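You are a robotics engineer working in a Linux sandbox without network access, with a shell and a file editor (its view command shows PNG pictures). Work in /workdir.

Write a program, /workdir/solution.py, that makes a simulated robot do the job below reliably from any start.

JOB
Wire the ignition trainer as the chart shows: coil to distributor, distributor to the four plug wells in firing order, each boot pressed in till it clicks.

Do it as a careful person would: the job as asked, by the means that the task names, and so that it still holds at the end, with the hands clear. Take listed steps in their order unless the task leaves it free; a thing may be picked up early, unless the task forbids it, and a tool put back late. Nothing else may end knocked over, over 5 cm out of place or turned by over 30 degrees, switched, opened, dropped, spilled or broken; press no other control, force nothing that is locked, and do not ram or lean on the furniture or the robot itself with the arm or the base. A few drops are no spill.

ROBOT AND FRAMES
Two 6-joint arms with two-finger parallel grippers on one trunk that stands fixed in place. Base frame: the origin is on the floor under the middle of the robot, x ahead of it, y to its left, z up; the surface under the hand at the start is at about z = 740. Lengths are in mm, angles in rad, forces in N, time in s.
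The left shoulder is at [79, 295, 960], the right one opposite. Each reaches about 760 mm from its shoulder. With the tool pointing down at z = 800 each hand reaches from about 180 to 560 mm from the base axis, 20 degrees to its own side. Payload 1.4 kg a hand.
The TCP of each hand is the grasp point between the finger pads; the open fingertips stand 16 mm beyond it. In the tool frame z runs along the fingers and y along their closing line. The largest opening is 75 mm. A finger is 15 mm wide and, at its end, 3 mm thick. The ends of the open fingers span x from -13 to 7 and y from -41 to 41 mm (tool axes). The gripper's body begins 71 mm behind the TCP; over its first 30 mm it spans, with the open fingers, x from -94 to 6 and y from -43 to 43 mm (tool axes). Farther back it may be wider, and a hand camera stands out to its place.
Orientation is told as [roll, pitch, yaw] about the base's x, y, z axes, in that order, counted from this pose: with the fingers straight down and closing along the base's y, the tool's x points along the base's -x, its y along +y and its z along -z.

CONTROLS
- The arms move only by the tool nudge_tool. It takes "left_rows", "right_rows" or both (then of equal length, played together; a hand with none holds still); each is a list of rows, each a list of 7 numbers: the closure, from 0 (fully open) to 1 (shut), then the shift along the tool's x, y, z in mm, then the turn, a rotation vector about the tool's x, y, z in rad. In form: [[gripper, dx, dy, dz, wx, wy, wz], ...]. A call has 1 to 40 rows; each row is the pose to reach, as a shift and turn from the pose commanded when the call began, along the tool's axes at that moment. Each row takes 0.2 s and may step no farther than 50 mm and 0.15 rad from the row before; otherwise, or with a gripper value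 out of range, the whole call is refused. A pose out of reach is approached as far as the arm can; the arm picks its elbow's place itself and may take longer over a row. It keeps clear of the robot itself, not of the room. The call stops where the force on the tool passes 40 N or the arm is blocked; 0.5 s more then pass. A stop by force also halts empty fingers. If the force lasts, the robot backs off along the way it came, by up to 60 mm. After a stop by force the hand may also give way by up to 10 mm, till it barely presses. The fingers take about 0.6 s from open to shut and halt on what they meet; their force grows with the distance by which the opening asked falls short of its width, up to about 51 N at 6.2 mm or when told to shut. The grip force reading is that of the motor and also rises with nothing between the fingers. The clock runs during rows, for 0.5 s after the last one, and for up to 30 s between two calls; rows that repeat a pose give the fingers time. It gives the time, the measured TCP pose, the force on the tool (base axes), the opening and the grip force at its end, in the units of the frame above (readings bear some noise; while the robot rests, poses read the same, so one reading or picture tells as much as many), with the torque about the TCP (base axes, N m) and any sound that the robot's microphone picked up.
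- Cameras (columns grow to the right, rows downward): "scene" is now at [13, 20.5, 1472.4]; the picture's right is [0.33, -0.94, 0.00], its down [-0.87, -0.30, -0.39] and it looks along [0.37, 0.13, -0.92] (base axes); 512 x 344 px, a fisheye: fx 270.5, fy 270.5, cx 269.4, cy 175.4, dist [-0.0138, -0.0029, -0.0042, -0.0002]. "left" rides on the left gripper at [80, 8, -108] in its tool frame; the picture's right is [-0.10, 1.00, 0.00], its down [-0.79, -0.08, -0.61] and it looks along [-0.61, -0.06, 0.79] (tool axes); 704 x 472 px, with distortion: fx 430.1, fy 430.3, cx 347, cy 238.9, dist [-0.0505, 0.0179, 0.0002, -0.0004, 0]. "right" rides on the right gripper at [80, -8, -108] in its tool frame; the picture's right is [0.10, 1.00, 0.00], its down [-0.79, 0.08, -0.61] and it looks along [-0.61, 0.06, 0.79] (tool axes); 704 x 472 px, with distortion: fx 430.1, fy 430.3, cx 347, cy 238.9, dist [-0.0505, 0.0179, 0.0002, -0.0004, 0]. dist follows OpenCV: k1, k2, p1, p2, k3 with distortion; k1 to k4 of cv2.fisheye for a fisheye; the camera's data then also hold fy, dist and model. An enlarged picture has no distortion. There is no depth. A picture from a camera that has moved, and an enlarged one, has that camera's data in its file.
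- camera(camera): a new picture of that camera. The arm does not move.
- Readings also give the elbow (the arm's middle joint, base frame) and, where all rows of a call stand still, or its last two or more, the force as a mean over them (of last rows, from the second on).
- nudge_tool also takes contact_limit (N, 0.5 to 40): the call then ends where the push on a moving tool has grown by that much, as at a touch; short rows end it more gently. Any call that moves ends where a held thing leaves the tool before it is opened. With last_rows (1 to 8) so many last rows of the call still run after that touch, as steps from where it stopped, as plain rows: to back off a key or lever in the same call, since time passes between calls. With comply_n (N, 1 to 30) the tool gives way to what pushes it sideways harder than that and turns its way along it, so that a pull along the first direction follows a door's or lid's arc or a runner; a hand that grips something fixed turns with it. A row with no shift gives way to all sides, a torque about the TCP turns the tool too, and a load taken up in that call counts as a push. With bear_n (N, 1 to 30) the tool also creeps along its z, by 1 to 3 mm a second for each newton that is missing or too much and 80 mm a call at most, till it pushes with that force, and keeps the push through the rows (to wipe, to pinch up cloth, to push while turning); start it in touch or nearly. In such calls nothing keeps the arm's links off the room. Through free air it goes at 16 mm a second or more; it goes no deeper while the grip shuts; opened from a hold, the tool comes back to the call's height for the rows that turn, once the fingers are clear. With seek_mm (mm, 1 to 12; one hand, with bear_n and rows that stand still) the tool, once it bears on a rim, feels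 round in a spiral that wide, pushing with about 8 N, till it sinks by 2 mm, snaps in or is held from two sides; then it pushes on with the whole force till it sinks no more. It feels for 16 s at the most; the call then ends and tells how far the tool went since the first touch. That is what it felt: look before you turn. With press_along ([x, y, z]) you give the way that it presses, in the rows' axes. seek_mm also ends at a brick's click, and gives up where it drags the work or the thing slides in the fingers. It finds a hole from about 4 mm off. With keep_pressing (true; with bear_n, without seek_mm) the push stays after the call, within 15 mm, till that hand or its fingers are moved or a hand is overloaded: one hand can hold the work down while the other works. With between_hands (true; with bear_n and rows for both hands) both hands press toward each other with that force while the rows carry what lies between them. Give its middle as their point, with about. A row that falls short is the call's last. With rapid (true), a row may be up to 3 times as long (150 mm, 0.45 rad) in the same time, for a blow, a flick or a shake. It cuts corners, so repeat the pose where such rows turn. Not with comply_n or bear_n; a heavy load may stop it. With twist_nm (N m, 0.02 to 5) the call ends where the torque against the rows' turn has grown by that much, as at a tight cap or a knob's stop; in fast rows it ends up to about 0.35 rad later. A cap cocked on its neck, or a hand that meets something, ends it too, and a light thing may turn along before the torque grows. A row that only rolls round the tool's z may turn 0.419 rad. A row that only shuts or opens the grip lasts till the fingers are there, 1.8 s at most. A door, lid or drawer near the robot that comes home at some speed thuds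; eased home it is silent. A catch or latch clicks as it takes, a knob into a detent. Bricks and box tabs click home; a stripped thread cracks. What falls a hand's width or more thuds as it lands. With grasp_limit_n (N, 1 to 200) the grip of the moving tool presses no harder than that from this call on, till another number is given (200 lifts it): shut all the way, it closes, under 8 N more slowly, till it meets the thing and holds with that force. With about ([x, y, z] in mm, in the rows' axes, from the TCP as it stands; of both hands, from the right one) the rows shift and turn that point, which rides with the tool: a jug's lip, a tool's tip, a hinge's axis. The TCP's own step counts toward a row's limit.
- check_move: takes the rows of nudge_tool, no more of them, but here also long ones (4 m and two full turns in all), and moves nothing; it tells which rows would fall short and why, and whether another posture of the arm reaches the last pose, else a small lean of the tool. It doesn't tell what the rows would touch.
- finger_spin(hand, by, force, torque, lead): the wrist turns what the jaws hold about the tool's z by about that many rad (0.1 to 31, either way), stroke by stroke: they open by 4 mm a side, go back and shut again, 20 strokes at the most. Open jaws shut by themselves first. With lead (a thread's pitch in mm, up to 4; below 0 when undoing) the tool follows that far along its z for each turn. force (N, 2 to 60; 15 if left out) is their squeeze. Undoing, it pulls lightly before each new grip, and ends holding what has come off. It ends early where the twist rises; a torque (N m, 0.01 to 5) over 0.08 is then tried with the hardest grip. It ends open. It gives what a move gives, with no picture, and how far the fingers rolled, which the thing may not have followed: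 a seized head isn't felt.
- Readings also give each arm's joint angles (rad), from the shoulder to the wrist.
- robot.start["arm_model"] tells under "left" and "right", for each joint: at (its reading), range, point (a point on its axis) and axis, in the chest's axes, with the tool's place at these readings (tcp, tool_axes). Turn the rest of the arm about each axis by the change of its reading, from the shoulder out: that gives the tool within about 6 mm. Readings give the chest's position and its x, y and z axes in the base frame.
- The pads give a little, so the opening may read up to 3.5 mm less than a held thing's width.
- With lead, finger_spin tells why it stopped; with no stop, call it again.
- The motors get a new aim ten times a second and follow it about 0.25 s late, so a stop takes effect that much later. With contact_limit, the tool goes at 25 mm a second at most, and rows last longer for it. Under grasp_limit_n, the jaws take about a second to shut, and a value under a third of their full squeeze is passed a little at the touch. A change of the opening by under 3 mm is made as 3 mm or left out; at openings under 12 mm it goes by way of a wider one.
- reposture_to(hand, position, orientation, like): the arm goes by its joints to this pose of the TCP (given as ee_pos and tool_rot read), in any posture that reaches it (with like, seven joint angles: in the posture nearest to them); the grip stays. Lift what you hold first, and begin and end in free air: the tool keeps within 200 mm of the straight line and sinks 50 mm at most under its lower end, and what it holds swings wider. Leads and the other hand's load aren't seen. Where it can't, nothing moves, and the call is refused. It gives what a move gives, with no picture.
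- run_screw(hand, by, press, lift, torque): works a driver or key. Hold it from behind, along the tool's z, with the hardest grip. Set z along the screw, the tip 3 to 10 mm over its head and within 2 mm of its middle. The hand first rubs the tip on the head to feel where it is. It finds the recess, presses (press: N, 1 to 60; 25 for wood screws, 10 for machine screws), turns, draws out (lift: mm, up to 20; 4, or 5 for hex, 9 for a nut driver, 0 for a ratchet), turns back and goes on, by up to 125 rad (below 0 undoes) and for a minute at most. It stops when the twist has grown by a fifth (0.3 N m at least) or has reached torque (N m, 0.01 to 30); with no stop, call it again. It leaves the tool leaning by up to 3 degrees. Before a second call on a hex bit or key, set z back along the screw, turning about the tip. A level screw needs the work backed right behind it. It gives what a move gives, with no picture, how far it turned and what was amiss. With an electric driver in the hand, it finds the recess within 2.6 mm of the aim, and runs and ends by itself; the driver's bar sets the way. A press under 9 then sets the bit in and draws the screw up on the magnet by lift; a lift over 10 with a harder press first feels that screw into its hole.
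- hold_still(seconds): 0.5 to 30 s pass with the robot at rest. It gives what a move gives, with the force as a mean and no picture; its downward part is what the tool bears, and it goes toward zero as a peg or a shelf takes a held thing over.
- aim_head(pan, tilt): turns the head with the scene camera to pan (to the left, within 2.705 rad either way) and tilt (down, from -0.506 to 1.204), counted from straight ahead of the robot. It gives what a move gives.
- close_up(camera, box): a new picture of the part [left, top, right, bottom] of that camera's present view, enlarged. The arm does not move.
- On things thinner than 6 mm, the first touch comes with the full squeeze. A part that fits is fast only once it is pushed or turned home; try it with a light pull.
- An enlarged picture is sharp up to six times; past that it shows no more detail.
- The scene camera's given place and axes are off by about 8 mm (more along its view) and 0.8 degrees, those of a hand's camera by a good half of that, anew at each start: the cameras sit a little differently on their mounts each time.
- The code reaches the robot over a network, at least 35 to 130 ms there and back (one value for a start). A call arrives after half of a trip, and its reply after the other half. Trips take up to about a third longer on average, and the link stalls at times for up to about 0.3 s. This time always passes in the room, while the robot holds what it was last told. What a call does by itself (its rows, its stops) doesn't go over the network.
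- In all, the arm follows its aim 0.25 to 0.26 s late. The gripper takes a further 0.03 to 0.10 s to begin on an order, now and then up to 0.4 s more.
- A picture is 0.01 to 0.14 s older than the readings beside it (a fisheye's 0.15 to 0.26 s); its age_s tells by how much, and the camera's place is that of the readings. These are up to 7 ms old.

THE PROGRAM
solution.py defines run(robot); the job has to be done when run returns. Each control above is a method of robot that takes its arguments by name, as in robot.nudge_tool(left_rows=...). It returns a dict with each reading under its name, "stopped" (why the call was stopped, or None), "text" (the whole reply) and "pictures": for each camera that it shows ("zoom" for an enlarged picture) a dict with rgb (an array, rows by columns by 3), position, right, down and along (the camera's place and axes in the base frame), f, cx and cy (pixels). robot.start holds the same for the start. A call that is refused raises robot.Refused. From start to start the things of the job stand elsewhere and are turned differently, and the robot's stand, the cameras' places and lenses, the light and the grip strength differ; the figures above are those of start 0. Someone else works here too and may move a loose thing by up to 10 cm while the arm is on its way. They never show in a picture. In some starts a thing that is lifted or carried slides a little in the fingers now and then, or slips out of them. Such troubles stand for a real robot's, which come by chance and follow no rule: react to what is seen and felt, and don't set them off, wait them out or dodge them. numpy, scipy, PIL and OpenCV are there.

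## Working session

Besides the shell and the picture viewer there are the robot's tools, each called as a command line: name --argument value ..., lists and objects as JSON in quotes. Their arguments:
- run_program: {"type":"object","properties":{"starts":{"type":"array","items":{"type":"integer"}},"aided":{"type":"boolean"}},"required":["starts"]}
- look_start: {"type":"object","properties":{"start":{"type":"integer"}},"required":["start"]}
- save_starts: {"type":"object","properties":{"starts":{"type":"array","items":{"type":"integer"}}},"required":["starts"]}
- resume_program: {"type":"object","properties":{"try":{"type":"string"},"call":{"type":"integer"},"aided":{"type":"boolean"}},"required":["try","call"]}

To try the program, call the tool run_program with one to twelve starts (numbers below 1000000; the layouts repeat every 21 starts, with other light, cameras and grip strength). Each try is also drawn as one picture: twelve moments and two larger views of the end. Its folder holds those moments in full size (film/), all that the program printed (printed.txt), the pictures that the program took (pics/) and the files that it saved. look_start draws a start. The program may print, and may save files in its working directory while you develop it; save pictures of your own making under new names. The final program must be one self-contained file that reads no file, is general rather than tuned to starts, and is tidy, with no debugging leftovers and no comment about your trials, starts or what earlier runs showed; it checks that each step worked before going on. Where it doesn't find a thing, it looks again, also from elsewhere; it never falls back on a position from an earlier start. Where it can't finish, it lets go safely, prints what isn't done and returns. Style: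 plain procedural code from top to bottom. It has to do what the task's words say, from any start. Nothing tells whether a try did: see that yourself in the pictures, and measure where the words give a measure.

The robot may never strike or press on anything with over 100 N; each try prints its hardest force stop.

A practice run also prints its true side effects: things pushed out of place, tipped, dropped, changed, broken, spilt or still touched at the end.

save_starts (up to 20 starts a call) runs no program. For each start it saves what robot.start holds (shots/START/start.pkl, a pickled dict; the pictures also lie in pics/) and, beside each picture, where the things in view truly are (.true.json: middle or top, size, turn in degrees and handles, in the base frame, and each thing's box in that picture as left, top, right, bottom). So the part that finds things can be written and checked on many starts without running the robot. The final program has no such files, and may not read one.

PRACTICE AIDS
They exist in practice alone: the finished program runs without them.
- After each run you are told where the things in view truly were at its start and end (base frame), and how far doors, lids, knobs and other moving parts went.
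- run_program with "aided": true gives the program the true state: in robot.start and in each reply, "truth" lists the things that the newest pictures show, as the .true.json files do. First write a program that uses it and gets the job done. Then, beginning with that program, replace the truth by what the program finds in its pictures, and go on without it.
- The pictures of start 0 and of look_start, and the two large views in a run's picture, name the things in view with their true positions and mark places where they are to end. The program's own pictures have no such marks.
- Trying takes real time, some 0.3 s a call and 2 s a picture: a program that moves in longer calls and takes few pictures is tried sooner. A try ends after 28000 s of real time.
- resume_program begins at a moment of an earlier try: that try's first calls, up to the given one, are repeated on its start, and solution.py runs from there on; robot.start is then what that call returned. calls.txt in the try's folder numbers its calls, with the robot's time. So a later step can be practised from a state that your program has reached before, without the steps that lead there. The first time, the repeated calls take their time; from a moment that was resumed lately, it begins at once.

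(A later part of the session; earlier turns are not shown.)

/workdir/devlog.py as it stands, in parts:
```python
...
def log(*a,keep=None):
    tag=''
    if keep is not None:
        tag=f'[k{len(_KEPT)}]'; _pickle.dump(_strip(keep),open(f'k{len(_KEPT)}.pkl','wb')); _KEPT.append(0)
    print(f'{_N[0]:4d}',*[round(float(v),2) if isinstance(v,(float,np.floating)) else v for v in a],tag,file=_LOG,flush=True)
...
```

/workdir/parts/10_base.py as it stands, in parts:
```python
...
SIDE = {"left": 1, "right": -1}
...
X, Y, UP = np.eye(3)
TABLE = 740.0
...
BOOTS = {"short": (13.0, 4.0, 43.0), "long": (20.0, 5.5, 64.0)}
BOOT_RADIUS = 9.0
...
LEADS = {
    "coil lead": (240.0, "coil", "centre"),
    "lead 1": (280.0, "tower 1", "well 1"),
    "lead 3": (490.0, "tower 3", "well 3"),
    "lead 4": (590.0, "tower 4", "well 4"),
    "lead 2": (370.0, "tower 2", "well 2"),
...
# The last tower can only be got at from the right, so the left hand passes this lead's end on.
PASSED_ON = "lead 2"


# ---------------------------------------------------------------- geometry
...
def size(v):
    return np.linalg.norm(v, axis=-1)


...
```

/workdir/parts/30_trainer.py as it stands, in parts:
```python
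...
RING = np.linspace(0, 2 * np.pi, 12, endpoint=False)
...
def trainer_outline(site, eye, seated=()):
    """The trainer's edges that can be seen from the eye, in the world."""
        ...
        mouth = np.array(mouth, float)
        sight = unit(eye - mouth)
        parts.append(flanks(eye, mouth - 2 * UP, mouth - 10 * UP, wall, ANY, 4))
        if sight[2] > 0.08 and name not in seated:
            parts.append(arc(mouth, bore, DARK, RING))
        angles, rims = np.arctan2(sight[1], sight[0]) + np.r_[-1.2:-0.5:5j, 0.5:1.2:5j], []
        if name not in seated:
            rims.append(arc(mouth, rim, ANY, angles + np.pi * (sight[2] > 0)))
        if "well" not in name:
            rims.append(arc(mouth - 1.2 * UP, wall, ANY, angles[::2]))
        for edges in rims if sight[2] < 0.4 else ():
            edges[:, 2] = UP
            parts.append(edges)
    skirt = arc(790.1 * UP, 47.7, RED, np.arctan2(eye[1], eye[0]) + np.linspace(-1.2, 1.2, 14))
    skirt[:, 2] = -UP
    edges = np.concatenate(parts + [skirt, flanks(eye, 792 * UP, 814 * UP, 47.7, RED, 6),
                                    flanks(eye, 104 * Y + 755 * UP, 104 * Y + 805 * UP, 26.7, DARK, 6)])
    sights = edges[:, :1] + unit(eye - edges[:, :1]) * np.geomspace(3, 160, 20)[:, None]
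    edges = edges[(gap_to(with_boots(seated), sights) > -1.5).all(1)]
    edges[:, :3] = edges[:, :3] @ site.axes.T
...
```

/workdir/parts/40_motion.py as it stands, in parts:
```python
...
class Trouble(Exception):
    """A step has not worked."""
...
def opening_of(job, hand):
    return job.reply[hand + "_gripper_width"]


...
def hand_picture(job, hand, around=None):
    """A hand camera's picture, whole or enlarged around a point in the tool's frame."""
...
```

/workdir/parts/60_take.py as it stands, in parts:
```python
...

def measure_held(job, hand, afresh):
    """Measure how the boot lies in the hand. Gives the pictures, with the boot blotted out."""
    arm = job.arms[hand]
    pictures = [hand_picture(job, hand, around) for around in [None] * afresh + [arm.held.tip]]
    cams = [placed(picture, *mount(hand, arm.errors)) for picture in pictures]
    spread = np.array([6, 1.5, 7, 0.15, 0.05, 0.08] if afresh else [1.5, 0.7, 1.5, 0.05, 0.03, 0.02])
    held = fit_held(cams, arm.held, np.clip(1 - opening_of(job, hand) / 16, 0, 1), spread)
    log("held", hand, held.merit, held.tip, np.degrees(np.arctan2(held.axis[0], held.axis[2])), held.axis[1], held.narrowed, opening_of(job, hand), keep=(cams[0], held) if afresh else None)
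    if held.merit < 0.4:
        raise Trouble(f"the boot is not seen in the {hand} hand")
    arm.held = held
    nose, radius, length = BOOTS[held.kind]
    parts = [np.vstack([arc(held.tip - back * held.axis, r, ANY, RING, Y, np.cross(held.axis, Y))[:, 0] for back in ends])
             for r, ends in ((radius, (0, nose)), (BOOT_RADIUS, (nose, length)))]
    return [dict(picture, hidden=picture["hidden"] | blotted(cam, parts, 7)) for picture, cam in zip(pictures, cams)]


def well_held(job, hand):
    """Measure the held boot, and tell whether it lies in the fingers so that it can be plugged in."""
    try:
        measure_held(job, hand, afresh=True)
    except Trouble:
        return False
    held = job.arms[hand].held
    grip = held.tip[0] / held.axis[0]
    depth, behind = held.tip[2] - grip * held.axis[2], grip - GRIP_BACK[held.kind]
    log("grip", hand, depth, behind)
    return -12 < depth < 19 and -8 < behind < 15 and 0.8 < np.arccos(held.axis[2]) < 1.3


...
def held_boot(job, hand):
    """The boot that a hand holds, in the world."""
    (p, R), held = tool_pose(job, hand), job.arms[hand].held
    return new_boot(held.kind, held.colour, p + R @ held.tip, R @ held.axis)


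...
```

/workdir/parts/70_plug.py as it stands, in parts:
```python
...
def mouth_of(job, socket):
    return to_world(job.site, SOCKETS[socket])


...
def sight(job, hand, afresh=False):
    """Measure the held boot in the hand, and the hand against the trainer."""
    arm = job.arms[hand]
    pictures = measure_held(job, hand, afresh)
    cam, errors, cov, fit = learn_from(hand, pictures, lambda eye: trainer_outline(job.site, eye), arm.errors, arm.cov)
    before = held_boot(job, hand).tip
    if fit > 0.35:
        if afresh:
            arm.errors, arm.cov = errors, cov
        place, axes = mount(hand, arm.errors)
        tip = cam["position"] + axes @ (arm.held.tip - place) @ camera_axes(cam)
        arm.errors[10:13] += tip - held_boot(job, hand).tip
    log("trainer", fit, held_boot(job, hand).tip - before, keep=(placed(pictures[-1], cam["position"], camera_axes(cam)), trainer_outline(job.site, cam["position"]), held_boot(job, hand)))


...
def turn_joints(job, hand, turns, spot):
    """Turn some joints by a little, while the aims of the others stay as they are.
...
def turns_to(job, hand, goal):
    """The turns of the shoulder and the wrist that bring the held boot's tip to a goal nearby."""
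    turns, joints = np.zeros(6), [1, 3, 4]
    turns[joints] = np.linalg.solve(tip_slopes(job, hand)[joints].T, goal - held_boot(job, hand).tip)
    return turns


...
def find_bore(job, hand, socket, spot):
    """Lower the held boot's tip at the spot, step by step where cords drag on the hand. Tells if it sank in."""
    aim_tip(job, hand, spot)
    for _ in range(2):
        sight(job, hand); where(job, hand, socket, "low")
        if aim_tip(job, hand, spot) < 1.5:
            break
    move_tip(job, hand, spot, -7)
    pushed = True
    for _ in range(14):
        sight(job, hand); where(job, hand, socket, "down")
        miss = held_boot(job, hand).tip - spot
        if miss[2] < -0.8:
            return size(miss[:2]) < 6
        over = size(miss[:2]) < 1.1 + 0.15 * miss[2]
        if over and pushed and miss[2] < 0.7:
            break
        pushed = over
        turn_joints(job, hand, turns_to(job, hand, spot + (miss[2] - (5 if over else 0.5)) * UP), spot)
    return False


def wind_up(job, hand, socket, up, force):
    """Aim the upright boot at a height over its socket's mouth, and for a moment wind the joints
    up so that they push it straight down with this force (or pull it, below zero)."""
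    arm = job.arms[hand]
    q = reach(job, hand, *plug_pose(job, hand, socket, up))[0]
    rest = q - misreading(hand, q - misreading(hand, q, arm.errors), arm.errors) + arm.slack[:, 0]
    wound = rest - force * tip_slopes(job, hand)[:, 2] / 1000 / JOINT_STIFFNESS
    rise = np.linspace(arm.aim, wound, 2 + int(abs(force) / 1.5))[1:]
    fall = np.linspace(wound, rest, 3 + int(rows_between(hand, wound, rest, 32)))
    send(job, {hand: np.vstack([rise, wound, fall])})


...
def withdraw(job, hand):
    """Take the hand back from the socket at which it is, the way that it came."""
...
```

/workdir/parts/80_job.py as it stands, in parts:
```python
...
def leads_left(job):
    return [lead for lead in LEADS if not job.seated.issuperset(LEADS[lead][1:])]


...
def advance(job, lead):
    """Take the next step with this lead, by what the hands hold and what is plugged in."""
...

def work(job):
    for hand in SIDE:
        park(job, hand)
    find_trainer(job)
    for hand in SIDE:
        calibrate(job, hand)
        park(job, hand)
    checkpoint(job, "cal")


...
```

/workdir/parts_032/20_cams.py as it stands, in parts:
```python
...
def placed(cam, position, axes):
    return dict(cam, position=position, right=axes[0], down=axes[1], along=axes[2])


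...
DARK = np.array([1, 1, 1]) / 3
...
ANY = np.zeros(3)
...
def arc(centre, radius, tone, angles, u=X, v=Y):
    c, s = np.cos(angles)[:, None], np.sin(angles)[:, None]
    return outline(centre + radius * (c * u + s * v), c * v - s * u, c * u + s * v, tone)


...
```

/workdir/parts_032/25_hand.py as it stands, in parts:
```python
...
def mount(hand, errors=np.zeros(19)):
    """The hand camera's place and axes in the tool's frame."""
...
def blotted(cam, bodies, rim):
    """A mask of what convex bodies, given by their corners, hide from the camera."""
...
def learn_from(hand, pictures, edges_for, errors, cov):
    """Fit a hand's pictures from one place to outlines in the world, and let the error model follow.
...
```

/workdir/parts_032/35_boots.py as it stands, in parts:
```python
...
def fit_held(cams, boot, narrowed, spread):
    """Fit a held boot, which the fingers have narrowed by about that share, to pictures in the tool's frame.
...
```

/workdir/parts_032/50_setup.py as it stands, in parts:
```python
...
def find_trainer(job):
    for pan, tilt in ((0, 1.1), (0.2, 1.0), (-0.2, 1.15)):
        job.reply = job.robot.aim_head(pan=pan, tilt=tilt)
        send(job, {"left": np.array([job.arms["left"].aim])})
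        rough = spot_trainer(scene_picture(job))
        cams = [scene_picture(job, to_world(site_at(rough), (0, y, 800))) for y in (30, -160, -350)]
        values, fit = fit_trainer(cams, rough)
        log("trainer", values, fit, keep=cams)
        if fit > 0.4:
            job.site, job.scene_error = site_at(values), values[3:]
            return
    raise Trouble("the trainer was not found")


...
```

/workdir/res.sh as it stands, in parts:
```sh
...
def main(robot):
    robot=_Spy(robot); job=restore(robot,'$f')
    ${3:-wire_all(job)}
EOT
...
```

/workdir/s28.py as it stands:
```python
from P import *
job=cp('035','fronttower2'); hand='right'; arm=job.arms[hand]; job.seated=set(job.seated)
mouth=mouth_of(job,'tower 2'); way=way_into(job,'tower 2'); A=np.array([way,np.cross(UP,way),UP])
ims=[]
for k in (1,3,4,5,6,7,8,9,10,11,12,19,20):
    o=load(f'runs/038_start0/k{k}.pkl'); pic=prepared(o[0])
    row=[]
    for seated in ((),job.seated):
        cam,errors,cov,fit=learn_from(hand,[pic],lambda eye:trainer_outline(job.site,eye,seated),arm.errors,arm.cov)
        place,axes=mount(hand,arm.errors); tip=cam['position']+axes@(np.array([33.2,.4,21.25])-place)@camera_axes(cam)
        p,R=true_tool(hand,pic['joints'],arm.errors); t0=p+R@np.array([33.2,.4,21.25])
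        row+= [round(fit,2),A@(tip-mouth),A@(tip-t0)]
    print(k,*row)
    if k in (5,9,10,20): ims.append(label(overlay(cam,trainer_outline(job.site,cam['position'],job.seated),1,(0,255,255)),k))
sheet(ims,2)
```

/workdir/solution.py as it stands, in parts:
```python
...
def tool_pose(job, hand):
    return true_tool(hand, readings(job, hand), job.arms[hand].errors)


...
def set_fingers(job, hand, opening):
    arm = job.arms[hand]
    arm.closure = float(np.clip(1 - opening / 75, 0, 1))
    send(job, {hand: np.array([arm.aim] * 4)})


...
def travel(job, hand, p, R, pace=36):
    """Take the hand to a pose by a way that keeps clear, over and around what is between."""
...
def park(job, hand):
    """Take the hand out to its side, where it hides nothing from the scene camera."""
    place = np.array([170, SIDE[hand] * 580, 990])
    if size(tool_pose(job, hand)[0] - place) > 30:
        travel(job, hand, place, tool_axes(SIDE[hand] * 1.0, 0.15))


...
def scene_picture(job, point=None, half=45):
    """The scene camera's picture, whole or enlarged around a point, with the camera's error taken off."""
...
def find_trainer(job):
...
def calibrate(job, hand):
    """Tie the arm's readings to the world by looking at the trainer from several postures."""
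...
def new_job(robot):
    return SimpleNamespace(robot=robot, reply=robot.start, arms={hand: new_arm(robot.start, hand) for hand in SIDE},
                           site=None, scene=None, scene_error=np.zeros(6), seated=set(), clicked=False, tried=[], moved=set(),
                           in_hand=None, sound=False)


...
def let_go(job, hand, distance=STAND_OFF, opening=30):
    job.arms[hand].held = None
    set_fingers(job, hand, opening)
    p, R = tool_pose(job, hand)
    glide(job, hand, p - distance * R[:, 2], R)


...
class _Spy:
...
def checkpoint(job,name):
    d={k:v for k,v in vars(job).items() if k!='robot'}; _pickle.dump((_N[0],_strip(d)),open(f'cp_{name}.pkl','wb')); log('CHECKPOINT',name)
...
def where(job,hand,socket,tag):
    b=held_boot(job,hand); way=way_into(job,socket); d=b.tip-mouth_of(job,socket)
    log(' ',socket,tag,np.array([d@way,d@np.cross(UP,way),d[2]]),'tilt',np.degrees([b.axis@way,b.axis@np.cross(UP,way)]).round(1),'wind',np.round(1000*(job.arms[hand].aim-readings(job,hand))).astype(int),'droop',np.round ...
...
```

View /workdir/v/m.png

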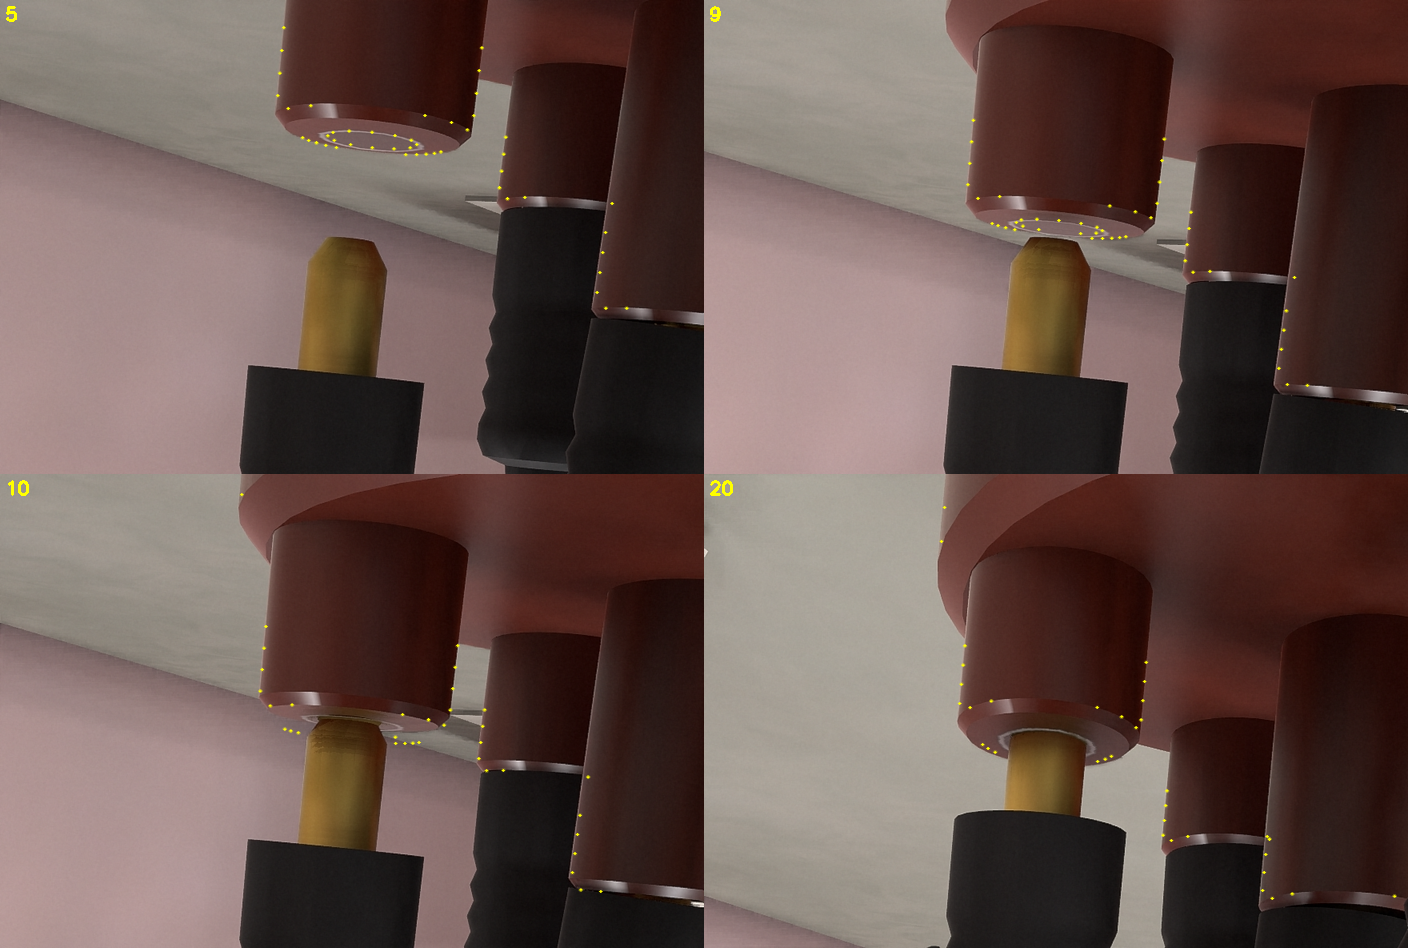

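```bash
cd /workdir; python - <<'E'
s=open('parts/30_trainer.py').read()
s=s.replace('''        if "well" not in name:
            rims.append(arc(mouth - 1.2 * UP, wall, ANY, angles[::2]))
''','''        if "well" not in name:
            rims.append(arc(mouth - 1.2 * UP, wall, ANY, angles[::2]))
            rims.append(arc(mouth, 8.9, -DARK, angles[1::2]) if name in seated else arc(mouth, rim, ANY, angles[1::2]))
''')
open('parts/30_trainer.py','w').write(s)
s=open('parts/60_take.py').read()
a=s.index("def measure_held"); b=s.index("def well_held")
s=s[:a]+'''def measure_held(job, hand, pictures, afresh):
    """Measure how the boot lies in the hand: afresh, or where it can have moved by little."""
    arm = job.arms[hand]
    cams = [placed(picture, *mount(hand, arm.errors)) for picture in pictures]
    spread = np.array([6, 1.5, 7, 0.15, 0.05, 0.08] if afresh else [1.5, 0.7, 1.5, 0.05, 0.03, 0.02])
    held = fit_held(cams, arm.held, np.clip(1 - opening_of(job, hand) / 16, 0, 1), spread)
    log("held", hand, held.merit, held.tip, np.degrees(np.arctan2(held.axis[0], held.axis[2])), held.axis[1], held.narrowed, opening_of(job, hand), keep=(cams[0], held) if afresh else None)
    if held.merit < 0.4:
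        raise Trouble(f"the boot is not seen in the {hand} hand")
    arm.held = held


def held_pictures(job, hand, whole):
    """An enlarged picture of the held boot's tip, after a whole one if that is asked for."""
    return [hand_picture(job, hand, around) for around in [None] * whole + [job.arms[hand].held.tip]]


def without_boot(job, hand, picture):
    held, cam = job.arms[hand].held, placed(picture, *mount(hand, job.arms[hand].errors))
    nose, radius, length = BOOTS[held.kind]
    parts = [np.vstack([arc(held.tip - back * held.axis, r, ANY, RING, Y, np.cross(held.axis, Y))[:, 0] for back in ends])
             for r, ends in ((radius, (0, nose)), (BOOT_RADIUS, (nose, length)))]
    return dict(picture, hidden=picture["hidden"] | blotted(cam, parts, 7))


'''+s[b:]
s=s.replace("        measure_held(job, hand, afresh=True)\n    except","        measure_held(job, hand, held_pictures(job, hand, True), afresh=True)\n    except")
open('parts/60_take.py','w').write(s)
s=open('parts/70_plug.py').read()
s=s.replace('''    """Measure the held boot in the hand, and the hand against the trainer."""
    arm = job.arms[hand]
    pictures = measure_held(job, hand, afresh)
    cam, errors, cov, fit = learn_from(hand, pictures, lambda eye: trainer_outline(job.site, eye), arm.errors, arm.cov)
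''','''    """Measure the hand against the trainer, and the held boot in the hand while the socket cannot hide its tip."""
    arm, pictures = job.arms[hand], held_pictures(job, hand, afresh)
    if afresh or held_boot(job, hand).tip[2] > mouth_of(job, arm.socket)[2] + 2.5:
        measure_held(job, hand, pictures, afresh)
    pictures = [without_boot(job, hand, picture) for picture in pictures]
    cam, errors, cov, fit = learn_from(hand, pictures, lambda eye: trainer_outline(job.site, eye, job.seated),
                                       arm.errors, arm.cov)
''')
s=s.replace('trainer_outline(job.site, cam["position"]), held_boot','trainer_outline(job.site, cam["position"], job.seated), held_boot')
s=s.replace("    if fit > 0.35:\n","    if fit > 0.4:\n")
open('parts/70_plug.py','w').write(s)
E
python s28.py | cut -d']' -f3-; grep -h "trainer 0" runs/032*/log.txt runs/029*/log.txt runs/035*/log.txt| awk '{print $3}' | tr '\n' ' '
```

```text
 0.76 [-5.23  1.62 14.61] [-2.92  1.57 -1.9 ]
 0.71 [ 1.94 -0.22 11.43] [-2.93  0.51 -1.6 ]
 0.68 [ 3.2  -1.41  9.5 ] [-2.78 -0.43 -1.04]
 0.7 [ 2.46 -0.96  9.16] [-2.65 -0.46 -1.1 ]
 0.51 [ 4.22 -0.62  4.23] [-2.26 -1.16 -0.04]
 0.6 [ 2.28 -0.58  4.02] [-2.75 -0.69 -0.53]
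 0.62 [ 1.33 -0.71  3.87] [-2.64 -0.78 -0.73]
 0.6 [-0.81 -0.42  1.53] [-2.68 -1.04 -0.32]
 0.59 [ 1.18 -0.23 -0.35] [-2.11 -0.97  0.13]
 0.7 [-0.32 -0.05 -1.46] [-2.7  -1.53 -0.57]
 0.66 [-1.88 -0.01 -1.58] [-2.36 -0.79 -0.24]
 0.67 [-1.9  -0.05 -1.73] [-2.24  0.82  0.29]
 0.59 [-6.08  0.07 -3.21] [-2.15  0.04 -1.82]
0.56 0.79 0.69 0.75 0.62 0.67 0.66 0.67 0.55 0.48 0.46 0.96 0.82 0.58 0.56 0.61 0.53 0.46 0.5 0.78 0.68 0.77 0.6 0.7 0.62 0.61 0.63 0.57 0.65 0.66 0.58 0.71 0.65 0.63 0.53 0.59 0.62 0.62 0.71 0.74 0.68 0.38 0.34 0.54 0.53 0.71 0.59 0.65 0.55 0.63 0.64 0.63 0.7 0.63 0.59 0.75 0.57 0.67 0.66 0.75 0.72 0.84 0.47 0.69 0.69 0.74 0.41 0.42 0.49 0.5 0.68 0.55 0.54 0.78 0.53 0.81 0.7 0.61 0.61 0.63 0.63 0.58 0.69 0.6 0.64 0.79 0.47 0.48 0.59 0.73 0.73 0.66 0.41 0.41 0.48 0.5 0.67 0.62 0.64 0.51 0.66 0.62 0.62 0.68 0.67 0.69 0.63 0.47 0.5 0.63 0.64 0.63 0.74 0.47 0.5 0.6 0.52 0.68 0.76 0.76 0.72 0.73 0.67 0.71 0.75 0.65 0.75 0.65 0.68 0.66 0.64 0.55 0.61 0.53 0.45 0.56 0.62 0.46 0.47 0.4 0.29 0.37 0.43 0.41 0.33 0.33 0.33 0.33 0.42 0.41 0.45 0.44 0.45 0.41 0.34 0.45 
```

```bash
cd /workdir; python - <<'E'
s=open('parts/70_plug.py').read()
a=s.index("    pushed = True\n"); b=s.index("def wind_up")
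s=s[:a]+'''    pushes = 1
    for _ in range(14):
        sight(job, hand); where(job, hand, socket, "down")
        miss = held_boot(job, hand).tip - spot
        if miss[2] < -0.6:
            return size(miss[:2]) < 6
        pushes = pushes + 1 if size(miss[:2]) < 1.1 + 0.15 * miss[2] else 0
        if pushes > 2 and miss[2] < 0.7:
            break
        down = 0.5 if not pushes else 5 if miss[2] > 0.7 else 5 * pushes
        turn_joints(job, hand, turns_to(job, hand, spot + (miss[2] - down) * UP), spot)
    return False


'''+s[b:]
open('parts/70_plug.py','w').write(s)
s=open('parts/80_job.py').read()
a=s.index("def work(job)")
s=s[:a]+'''def prepare(job):
    for hand in SIDE:
        park(job, hand)
    find_trainer(job)
    for hand in SIDE:
        calibrate(job, hand)
        park(job, hand)
    checkpoint(job, "cal")


def wire_all(job):
    setbacks = dict.fromkeys(LEADS, 0)
    while leads_left(job):
        lead = leads_left(job)[0]
        try:
            advance(job, lead)
        except (Trouble, job.robot.Refused) as trouble:
            print(f"Setback with {lead}: {trouble}")
            log("TROUBLE", trouble, keep=scene_picture(job))
            setbacks[lead] += 1
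            if setbacks[lead] > PATIENCE:
                raise


def clear_hands(job):
    """Lay down what the hands still hold, and take them out of the way."""
    for hand in SIDE:
        try:
            withdraw(job, hand)
            if job.arms[hand].held:
                p, R = tool_pose(job, hand)
                travel(job, hand, np.array([job.site.origin[0] - 170, p[1], TABLE + 70]), R)
                let_go(job, hand)
        except (Trouble, job.robot.Refused):
            job.arms[hand].held = None
            set_fingers(job, hand, 30)
    for hand in SIDE:
        try:
            park(job, hand)
        except (Trouble, job.robot.Refused) as trouble:
            print(f"The {hand} hand is not parked: {trouble}")


def do_job(job, steps):
    try:
        for step in steps:
            step(job)
    except (Trouble, job.robot.Refused) as trouble:
        print(f"Giving up: {trouble}")
    clear_hands(job)
    if job.site: log("END", job.reply["time"], keep=scene_picture(job, mouth_of(job, "well 1") + 60 * UP, 110))
    print(f"Not done: {', '.join(leads_left(job))}." if leads_left(job) else "All five leads are plugged in.")
'''
open('parts/80_job.py','w').write(s)
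s=open('parts/10_base.py').read()
s=s.replace('PASSED_ON = "lead 2"\n','PASSED_ON = "lead 2"\nPATIENCE = 4  # setbacks that are put up with for one lead\n')
open('parts/10_base.py','w').write(s)
E
cat > full.sh <<'E'
#!/bin/sh
cat > tail.py <<EOT
def main(robot):
    do_job(new_job(_Spy(robot)),(prepare,wire_all))
EOT
./build.sh tail.py; python -m py_compile solution.py
E
chmod +x full.sh; sed -i 's/\${3:-wire_all(job)}/${3:-do_job(job,(wire_all,))}/' res.sh; ./full.sh
```

```text
(no output)
```

run_program --starts '[0,1,3,8]'

```text
start 0: the program ran to its end; ended at 927 s after 582 calls; force stops 0; side effects: none; picture: runs/039_start0/film.png
truly, at the start (base frame, mm): blue coil lead middle [303.0, 210.0, 745.0]; short boot middle [275.0, 355.0, 749.0], turned 11.0 degrees; short boot middle [331.0, 65.0, 749.0], turned -170.0 degrees; shortest red lead middle [343.0, -200.0, 745.0]; short boot middle [338.0, -33.0, 749.0], turned 3.0 degrees; long boot middle [350.0, -378.0, 749.0], turned -178.0 degrees; short red lead middle [272.0, 0.0, 747.0]; short boot middle [202.0, 198.0, 749.0], turned 13.0 degrees; long boot middle [298.0, -220.0, 749.0], turned -180.0 degrees; long red lead middle [251.0, -10.0, 744.0]; short boot middle [246.0, 262.0, 749.0], turned 2.0 degrees; long boot middle [255.0, -293.0, 749.0], turned -179.0 degrees; longest red lead middle [216.0, 82.0, 744.0]; short boot middle [220.0, 404.0, 749.0], turned 144.0 degrees; long boot middle [212.0, -251.0, 749.0], turned -1.0 degrees; wiring chart middle [676.0, 24.0, 873.0], turned -102.0 degrees
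truly, at the end (base frame, mm): blue coil lead middle [459.0, 226.0, 933.0]; short boot middle [446.0, 277.0, 851.0], turned -27.0 degrees; short boot middle [446.0, 173.0, 857.0], turned -177.0 degrees; shortest red lead middle [449.0, 103.0, 922.0]; short boot middle [420.0, 149.0, 843.0], turned 1.0 degrees; long boot middle [446.0, 47.0, 812.0], turned -125.0 degrees; short red lead middle [449.0, 51.0, 939.0]; short boot middle [470.0, 148.0, 843.0], turned 6.0 degrees; long boot middle [445.0, -41.0, 812.0], turned -124.0 degrees; long red lead middle [446.0, 32.0, 949.0]; short boot middle [420.0, 198.0, 843.0], turned 64.0 degrees; long boot middle [445.0, -129.0, 813.0], turned -141.0 degrees; longest red lead middle [440.0, -1.0, 963.0]; short boot middle [470.0, 198.0, 843.0], turned 64.0 degrees; long boot middle [445.0, -217.0, 812.0], turned -147.0 degrees; thermostat carton middle [275.0, 685.0, 754.0], turned -84.0 degrees
truly, parts that move: brown kit box left front ear turns from 90 (shut) to 0 (open) degrees: -0 at the start, -0 to -0 on the way, -0 at the end
All five leads are plugged in.

start 1: the program ran to its end; ended at 1352 s after 865 calls; force stops 4, the hardest at 40 N; side effects: none; picture: runs/039_start1/film.png
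truly, at the start (base frame, mm): blue coil lead middle [386.0, 318.0, 745.0]; short boot middle [382.0, 466.0, 749.0], turned 2.0 degrees; short boot middle [389.0, 171.0, 749.0], turned -179.0 degrees; shortest red lead middle [375.0, -79.0, 745.0]; short boot middle [368.0, 89.0, 749.0], turned 4.0 degrees; long boot middle [384.0, -257.0, 749.0], turned -177.0 degrees; short red lead middle [342.0, 118.0, 745.0]; short boot middle [346.0, 330.0, 749.0], turned 5.0 degrees; long boot middle [337.0, -105.0, 749.0], turned 152.0 degrees; long red lead middle [308.0, 80.0, 744.0]; short boot middle [308.0, 353.0, 749.0], turned 2.0 degrees; long boot middle [308.0, -203.0, 749.0], turned 180.0 degrees; longest red lead middle [261.0, 176.0, 744.0]; short boot middle [273.0, 498.0, 749.0], turned 98.0 degrees; long boot middle [248.0, -157.0, 749.0], turned -2.0 degrees
truly, at the end (base frame, mm): blue coil lead middle [502.0, 276.0, 936.0]; short boot middle [495.0, 223.0, 858.0], turned 50.0 degrees; short boot middle [495.0, 327.0, 852.0], turned 126.0 degrees; shortest red lead middle [487.0, 138.0, 922.0]; short boot middle [470.0, 198.0, 843.0], turned 6.0 degrees; long boot middle [495.0, 97.0, 812.0], turned -127.0 degrees; short red lead middle [401.0, 69.0, 748.0]; short boot middle [385.0, 260.0, 749.0], turned -131.0 degrees; long boot middle [325.0, -137.0, 749.0], turned -26.0 degrees; long red lead middle [493.0, 72.0, 950.0]; short boot middle [470.0, 247.0, 843.0], turned -8.0 degrees; long boot middle [495.0, -79.0, 812.0], turned 121.0 degrees; longest red lead middle [485.0, 14.0, 966.0]; short boot middle [487.0, 256.0, 845.0], turned -13.0 degrees; long boot middle [495.0, -167.0, 814.0], turned -146.0 degrees; thermostat carton middle [325.0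, 735.0, 754.0], turned -84.0 degrees
Setback with lead 2: a boot does not go into well 2
Setback with lead 2: a boot does not go into well 2
Setback with lead 2: the arms were stopped while carrying a lead
Setback with lead 2: the arms were stopped while carrying a lead
Setback with lead 2: the arms were stopped while carrying a lead
Giving up: the arms were stopped while carrying a lead
Not done: lead 2.

start 3: the program ran to its end; ended at 935 s after 561 calls; force stops 1, the hardest at 40 N; side effects: none; picture: runs/039_start3/film.png
truly, at the start (base frame, mm): blue coil lead middle [365.0, 195.0, 745.0]; short boot middle [351.0, 342.0, 749.0], turned 6.0 degrees; short boot middle [378.0, 48.0, 749.0], turned -175.0 degrees; shortest red lead middle [403.0, -184.0, 745.0]; short boot middle [392.0, -17.0, 749.0], turned 5.0 degrees; long boot middle [416.0, -362.0, 749.0], turned -176.0 degrees; short red lead middle [344.0, 27.0, 745.0]; short boot middle [338.0, 239.0, 749.0], turned 9.0 degrees; long boot middle [350.0, -196.0, 749.0], turned 6.0 degrees; long red lead middle [310.0, 29.0, 744.0]; short boot middle [312.0, 301.0, 749.0], turned 1.0 degrees; long boot middle [307.0, -254.0, 749.0], turned 179.0 degrees; longest red lead middle [263.0, 129.0, 744.0]; short boot middle [278.0, 451.0, 749.0], turned 97.0 degrees; long boot middle [247.0, -204.0, 749.0], turned -3.0 degrees
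truly, at the end (base frame, mm): blue coil lead middle [505.0, 226.0, 934.0]; short boot middle [495.0, 277.0, 851.0], turned -26.0 degrees; short boot middle [496.0, 173.0, 857.0], turned -149.0 degrees; shortest red lead middle [496.0, 103.0, 922.0]; short boot middle [470.0, 149.0, 843.0], turned -10.0 degrees; long boot middle [495.0, 47.0, 812.0], turned -115.0 degrees; short red lead middle [496.0, 51.0, 939.0]; short boot middle [519.0, 148.0, 843.0], turned 11.0 degrees; long boot middle [495.0, -41.0, 812.0], turned -128.0 degrees; long red lead middle [502.0, 24.0, 948.0]; short boot middle [471.0, 198.0, 843.0], turned -39.0 degrees; long boot middle [495.0, -129.0, 812.0], turned 138.0 degrees; longest red lead middle [482.0, -4.0, 958.0]; short boot middle [519.0, 198.0, 843.0], turned -40.0 degrees; long boot middle [495.0, -217.0, 812.0], turned 77.0 degrees; thermostat carton middle [325.0, 685.0, 754.0], turned -84.0 degrees
All five leads are plugged in.

start 8: the program ran to its end; ended at 528 s after 269 calls; force stops 0; side effects: ig one a on the floor; ig two a on the floor; ig two b on the floor; ig three b on the floor; ig four b on the floor; picture: runs/039_start8/film.png
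truly, at the start (base frame, mm): blue coil lead middle [427.0, 233.0, 745.0]; short boot middle [415.0, 380.0, 749.0], turned 5.0 degrees; short boot middle [439.0, 86.0, 749.0], turned -176.0 degrees; shortest red lead middle [397.0, -238.0, 745.0]; short boot middle [442.0, -76.0, 749.0], turned -15.0 degrees; long boot middle [358.0, -411.0, 749.0], turned 169.0 degrees; short red lead middle [430.0, -98.0, 751.0]; short boot middle [393.0, 111.0, 749.0], turned -170.0 degrees; long boot middle [475.0, -316.0, 759.0], turned 20.0 degrees; long red lead middle [358.0, -20.0, 744.0]; short boot middle [358.0, 253.0, 749.0], turned 2.0 degrees; long boot middle [358.0, -303.0, 749.0], turned 180.0 degrees; longest red lead middle [311.0, 57.0, 744.0]; short boot middle [313.0, 379.0, 749.0], turned 100.0 degrees; long boot middle [310.0, -277.0, 749.0], turned -1.0 degrees
truly, at the end (base frame, mm): blue coil lead middle [550.0, 177.0, 935.0]; short boot middle [545.0, 227.0, 851.0], turned -27.0 degrees; short boot middle [545.0, 123.0, 857.0], turned -150.0 degrees; shortest red lead middle [192.0, -103.0, 48.0]; long boot middle [68.0, -217.0, 55.0], turned 152.0 degrees; long red lead middle [206.0, -166.0, 35.0]; long boot middle [464.0, -68.0, 9.0], turned -61.0 degrees; longest red lead middle [185.0, 222.0, 22.0]; short boot middle [133.0, 86.0, 56.0], turned 30.0 degrees; thermostat carton middle [375.0, 635.0, 754.0], turned -84.0 degrees; brown kit box left front ear middle [345.0, 799.0, 741.0], turned to -0.0 degrees (shut 90.0, open 0.0); oil seal carton middle [475.0, 632.0, 749.0], turned -95.0 degrees; brown kit box inner wall middle [478.0, 739.0, 741.0], turned to -0.0 degrees (shut 90.0, open 0.0); brown kit box wall top middle [478.0, 768.0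, 741.0], turned to -0.0 degrees (shut 90.0, open 0.0); brown kit box left side middle [345.0, 906.0, 741.0], turned to 0.0 degrees (shut 90.0, open 0.0); brown kit box front wall middle [478.0, 798.0, 741.0], turned to -0.0 degrees (shut 90.0, open 0.0)
truly, parts that move: brown kit box left front ear turns from 90 (shut) to 0 (open) degrees: -0 at the start, -0 to -0 on the way, -0 at the end; brown kit box inner wall turns from 90 (shut) to 0 (open) degrees: -0 at the start, -0 to -0 on the way, -0 at the end; brown kit box wall top turns from 90 (shut) to 0 (open) degrees: -0 at the start, -0 to -0 on the way, -0 at the end; brown kit box left side turns from 90 (shut) to 0 (open) degrees: 0 at the start, 0 to 0 on the way, 0 at the end; brown kit box front wall turns from 90 (shut) to 0 (open) degrees: -0 at the start, -0 to -0 on the way, -0 at the end
Setback with lead 1: a boot has slid in the left hand
Setback with lead 1: the right hand holds its boot badly
Setback with lead 1: no boot hangs where the free end of lead 1 should
Setback with lead 1: no boot hangs where the free end of lead 1 should
Setback with lead 1: no end of lead 1 was found within reach
Giving up: no end of lead 1 was found within reach
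Not done: lead 1, lead 3, lead 4, lead 2.
```

```bash
cd /workdir; ls runs | tail -5
```

```text
038_start0
039_start0
039_start1
039_start3
039_start8
```

```bash
cd /workdir
cp -r parts parts_039; cat lg.sh; grep -v "trainer\|hanging\|spot\|opening\|held [lr][a-z]* 0.[789]\|final\|option\|view\|aim\| low \| hover \| above \|mount" runs/039_start8/log.txt | cut -c1-170
```

```text
#!/bin/sh
for d in $(ls -d runs/$1*); do echo "== $d"; grep -v "${2:-trainer\| aim\|hanging\|spot\|opening\|carry\| low \| above\|hover\|held [lr][a-z]* 0.[789]}" $d/log.txt | cut -c1-${3:-170}; done
  30 CHECKPOINT cal 
  30 STEP coil lead [] 69.1 
  30 CHECKPOINT begind30 
  35 survey ['l0.7:11.0', 'l0.8:31.0', 's0.8:d1.0', 'l0.6:41.0', 's0.8:31.0', 'l0.7:20.5', 's0.7:21.0', 's0.7:d1.0', 's0.7:41.0', 's0.6:11.0', 'l0.6:20.5'] [k10]
  38 lying left 0.98 [-2.71  4.36 -2.43] [-0.08  1.    0.03] [-0.07  1.    0.  ] [k11]
  41 at grip [ 1.22  2.09 -4.07] [-0.01 -0.   -0.  ] 
  43 STEP coil lead ['left'] 91.4 
  44 hoist 0.19 [ 368.94  201.82 1004.32] [0.07 1.   0.  ] [ 0.13  0.04 -0.99] 0.24 
  47 grip left 10.36 0.33 
  59 at grip [0.22 1.43 1.09] [-0.  0.  0.] 
  62 grip right 9.44 -0.86 
  62 STEP coil lead ['left', 'right'] 127.0 
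  65 grip right 7.11 -0.02 
  65 CHECKPOINT frontcentre 
  79   centre down [-0.51  0.02 -1.92] tilt [-0.8 -0.1] wind [-3  9 -1  4  4  2] droop [-2  1  0 -4  3  0] 148 
  80   ! nudge_tool None ['heard: snap'] 
  80   centre F20 [ -0.03   0.09 -12.79] tilt [ 0.5 -0.2] wind [ -3   2 -10  13   1   2] droop [-2  1  0 -4  3  0] 154 
  81 [k25]
  84 back True [-0.02 -2.27 -3.78] [0.9, 0.1, -0.4] 
  85 back True [ 0.49 -2.46 -3.23] [1.8, 1.5, -0.9] 
  86 back True [ 0.05 -2.42 -4.16] [-1.2, -1.0, 0.3] 
  86 STEP coil lead ['left'] 161.3 
  89 grip left 9.44 0.73 
  89 CHECKPOINT frontcoil 
 105   coil down [ 0.21  0.18 -1.28] tilt [-1.2 -0.6] wind [ 3  6  1  1 -3  3] droop [ 1 -5  0 -3 -8  2] 180 
 106   ! nudge_tool None ['heard: snap'] 
 106   coil F20 [  1.04   1.76 -12.71] tilt [-0.   0.2] wind [  0  -7   5  -2 -14   0] droop [ 1 -5  0 -3 -8  2] 185 
 107 [k34]
 110 back True [ 0.02 -1.18  1.07] [1.8, 0.4, 0.3] 
 111 back True [-0.44 -1.11  0.02] [-1.8, -0.3, -0.5] 
 112 back True [-0.33 -0.89  0.41] [1.3, 0.0, -0.6] 
 112 STEP lead 1 [] 192.9 
 112 CHECKPOINT begin1112 
 119 survey ['l0.7:11.0', 'l0.7:31.0', 'l0.5:41.0', 's0.8:31.0', 'l0.7:20.5', 's0.7:21.0', 's0.7:41.0', 'l0.6:20.4', 's0.6:11.0'] [k35]
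 122 lying right 0.94 [ 0.59 -2.77 -0.35] [-0.18 -0.98  0.01] [-0.25 -0.97 -0.  ] [k36]
 125 at grip [0.65 1.06 0.05] [-0.    0.01 -0.  ] 
 127 STEP lead 1 ['right'] 227.1 
 128 hoist 0.24 [ 367.7  -209.07 1053.36] [ 0.07 -1.    0.  ] [ 0.39 -0.07 -0.92] 0.31 
 131 held right 0.62 [33.72  0.86 24.75] 57.01 -0.07 0.6 10.2 [k37]
 131 grip right 2.86 1.3 
 142 at grip [0.32 0.55 0.05] [ 0. -0.  0.] 
 145 held left 0.69 [25.5   0.61 22.8 ] 59.06 0.01 0.35 10.6 [k42]
 145 grip left 7.51 -0.27 
 145 STEP lead 1 ['left', 'right'] 262.2 
 148 grip right 5.13 1.1 
 148 CHECKPOINT frontwell1 
 158 held right 1.0 [32.9  -0.   29.08] 60.84 -0.0 0.01 16.3 
 164   well 1 down [ 0.72  0.34 -3.54] tilt [-1.2 -0.1] wind [-1  5 -6  6  5  1] droop [ 0  1 -5 -3  6  1] 286 
 165   ! nudge_tool None ['heard: snap'] 
 165   well 1 F20 [  1.48  -0.03 -20.56] tilt [-0.  -0.4] wind [-5 -2 -2  0 -4  1] droop [ 0  1 -5 -3  6  1] 291 
 166 [k50]
 169 back True [ 0.02  0.88 -1.27] [0.6, 1.0, -0.6] 
 170 back True [-0.29  1.07 -0.65] [-2.8, -0.9, -0.1] 
 171 back True [ 0.01  0.79 -0.14] [-0.3, -0.5, -0.1] 
 171 STEP lead 1 ['left'] 298.6 
 174 held left 0.29 [22.28  2.55 28.23] 57.89 0.03 0.58 10.6 [k51]
 178 TROUBLE a boot has slid in the left hand [k52]
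 178 STEP lead 1 [] 307.3 
 184 at grip [-0.52 -0.29 -0.65] [0. 0. 0.] 
 186 pulled 4 [  0.12  -0.94 -15.46] 
 187   ! nudge_tool None ['heard: pop'] 
 187 pulled 10 [ 2.4   3.58 16.  ] 
 187 STEP lead 1 ['right'] 328.7 
 190 hoist 0.24 [ 367.45 -208.84 1054.01] [ 0.07 -1.    0.  ] [ 0.4   0.03 -0.92] 0.37 
 193 grip right 11.6 5.8 
 194 TROUBLE the right hand holds its boot badly [k54]
 194 STEP lead 1 ['right'] 340.6 
 194 lay 407.86 -170.0 [ 0. -1. -0.] [ 0.   -0.12 -0.99] 
 194 hoist 0.19 [ 419.2   -77.56 1028.16] [ 0.07 -1.    0.  ] [ 0.27  0.33 -0.91] 0.45 
 199 STEP lead 1 [] 355.9 
 199 CHECKPOINT begin1199 
 205 survey ['l0.7:30.3', 'l0.5:10.3', 'l0.8:20.6', 'l0.5:40.9', 's0.7:10.6', 's0.8:20.6', 's0.7:40.9', 'l0.5:10.4', 'l0.4:10.0'] [k55]
 208 lying left 0.81 [-0.69  2.41 -2.88] [0.01 1.   0.03] [0.02 1.   0.  ] [k56]
 210 at grip [-1.19  3.05 -6.17] [-0.01 -0.01  0.01] 
 212 STEP lead 1 ['left'] 385.0 
 213 hoist 0.24 [ 364.79  196.14 1064.28] [0.07 1.   0.  ] [ 0.39  0.06 -0.92] 0.29 
 214   ! nudge_tool None ['heard: thud, thud'] 
 216 held left 0.68 [27.14 -0.06 27.41] 61.47 -0.0 0.34 10.6 [k57]
 216 grip left 12.66 0.89 
 224 TROUBLE no boot hangs where the free end of lead 1 should [k61]
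 224 STEP lead 1 ['left'] 414.4 
 225 lay 407.86 170.0 [0. 1. 0.] [ 0.    0.48 -0.88] 
 225 hoist 0.28 [ 415.46   66.4  1031.6 ] [0.07 1.   0.  ] [ 0.5   0.08 -0.86] 0.39 
 230 STEP lead 1 [] 437.6 
 230 CHECKPOINT begin1230 
 236 survey ['l0.7:40.7', 's0.8:40.7', 'l0.5:30.3', 's0.8:30.3'] [k62]
 239 lying left 0.97 [-0.24  2.98 -2.34] [0.07 1.   0.03] [0.07 1.   0.  ] [k63]
 241 at grip [-0.08  0.47 -4.37] [0.   0.   0.01] 
 243 STEP lead 1 ['left'] 466.1 
 244 hoist 0.24 [ 365.32  197.31 1062.65] [0.07 1.   0.  ] [ 0.39  0.06 -0.92] 0.29 
 247 held left 0.62 [28.15  0.05 25.5 ] 59.94 0.01 0.36 10.2 [k64]
 247 grip left 9.2 2.52 
 248   ! nudge_tool None ['heard: thud, thud, thud, thud'] 
 255 TROUBLE no boot hangs where the free end of lead 1 should [k68]
 255 STEP lead 1 ['left'] 495.9 
 256 lay 407.86 170.0 [ 0.  1. -0.] [ 0.    0.5  -0.87] 
 256 hoist 0.28 [ 417.33   65.01 1029.46] [0.07 1.   0.  ] [ 0.5   0.11 -0.86] 0.36 
 261   ! nudge_tool None ['heard: thud, thud'] 
 261 STEP lead 1 [] 519.0 
 261 CHECKPOINT begin1261 
 267 survey [] [k69]
 268 TROUBLE no end of lead 1 was found within reach [k70]
 269 END 527.2 [k71]
```

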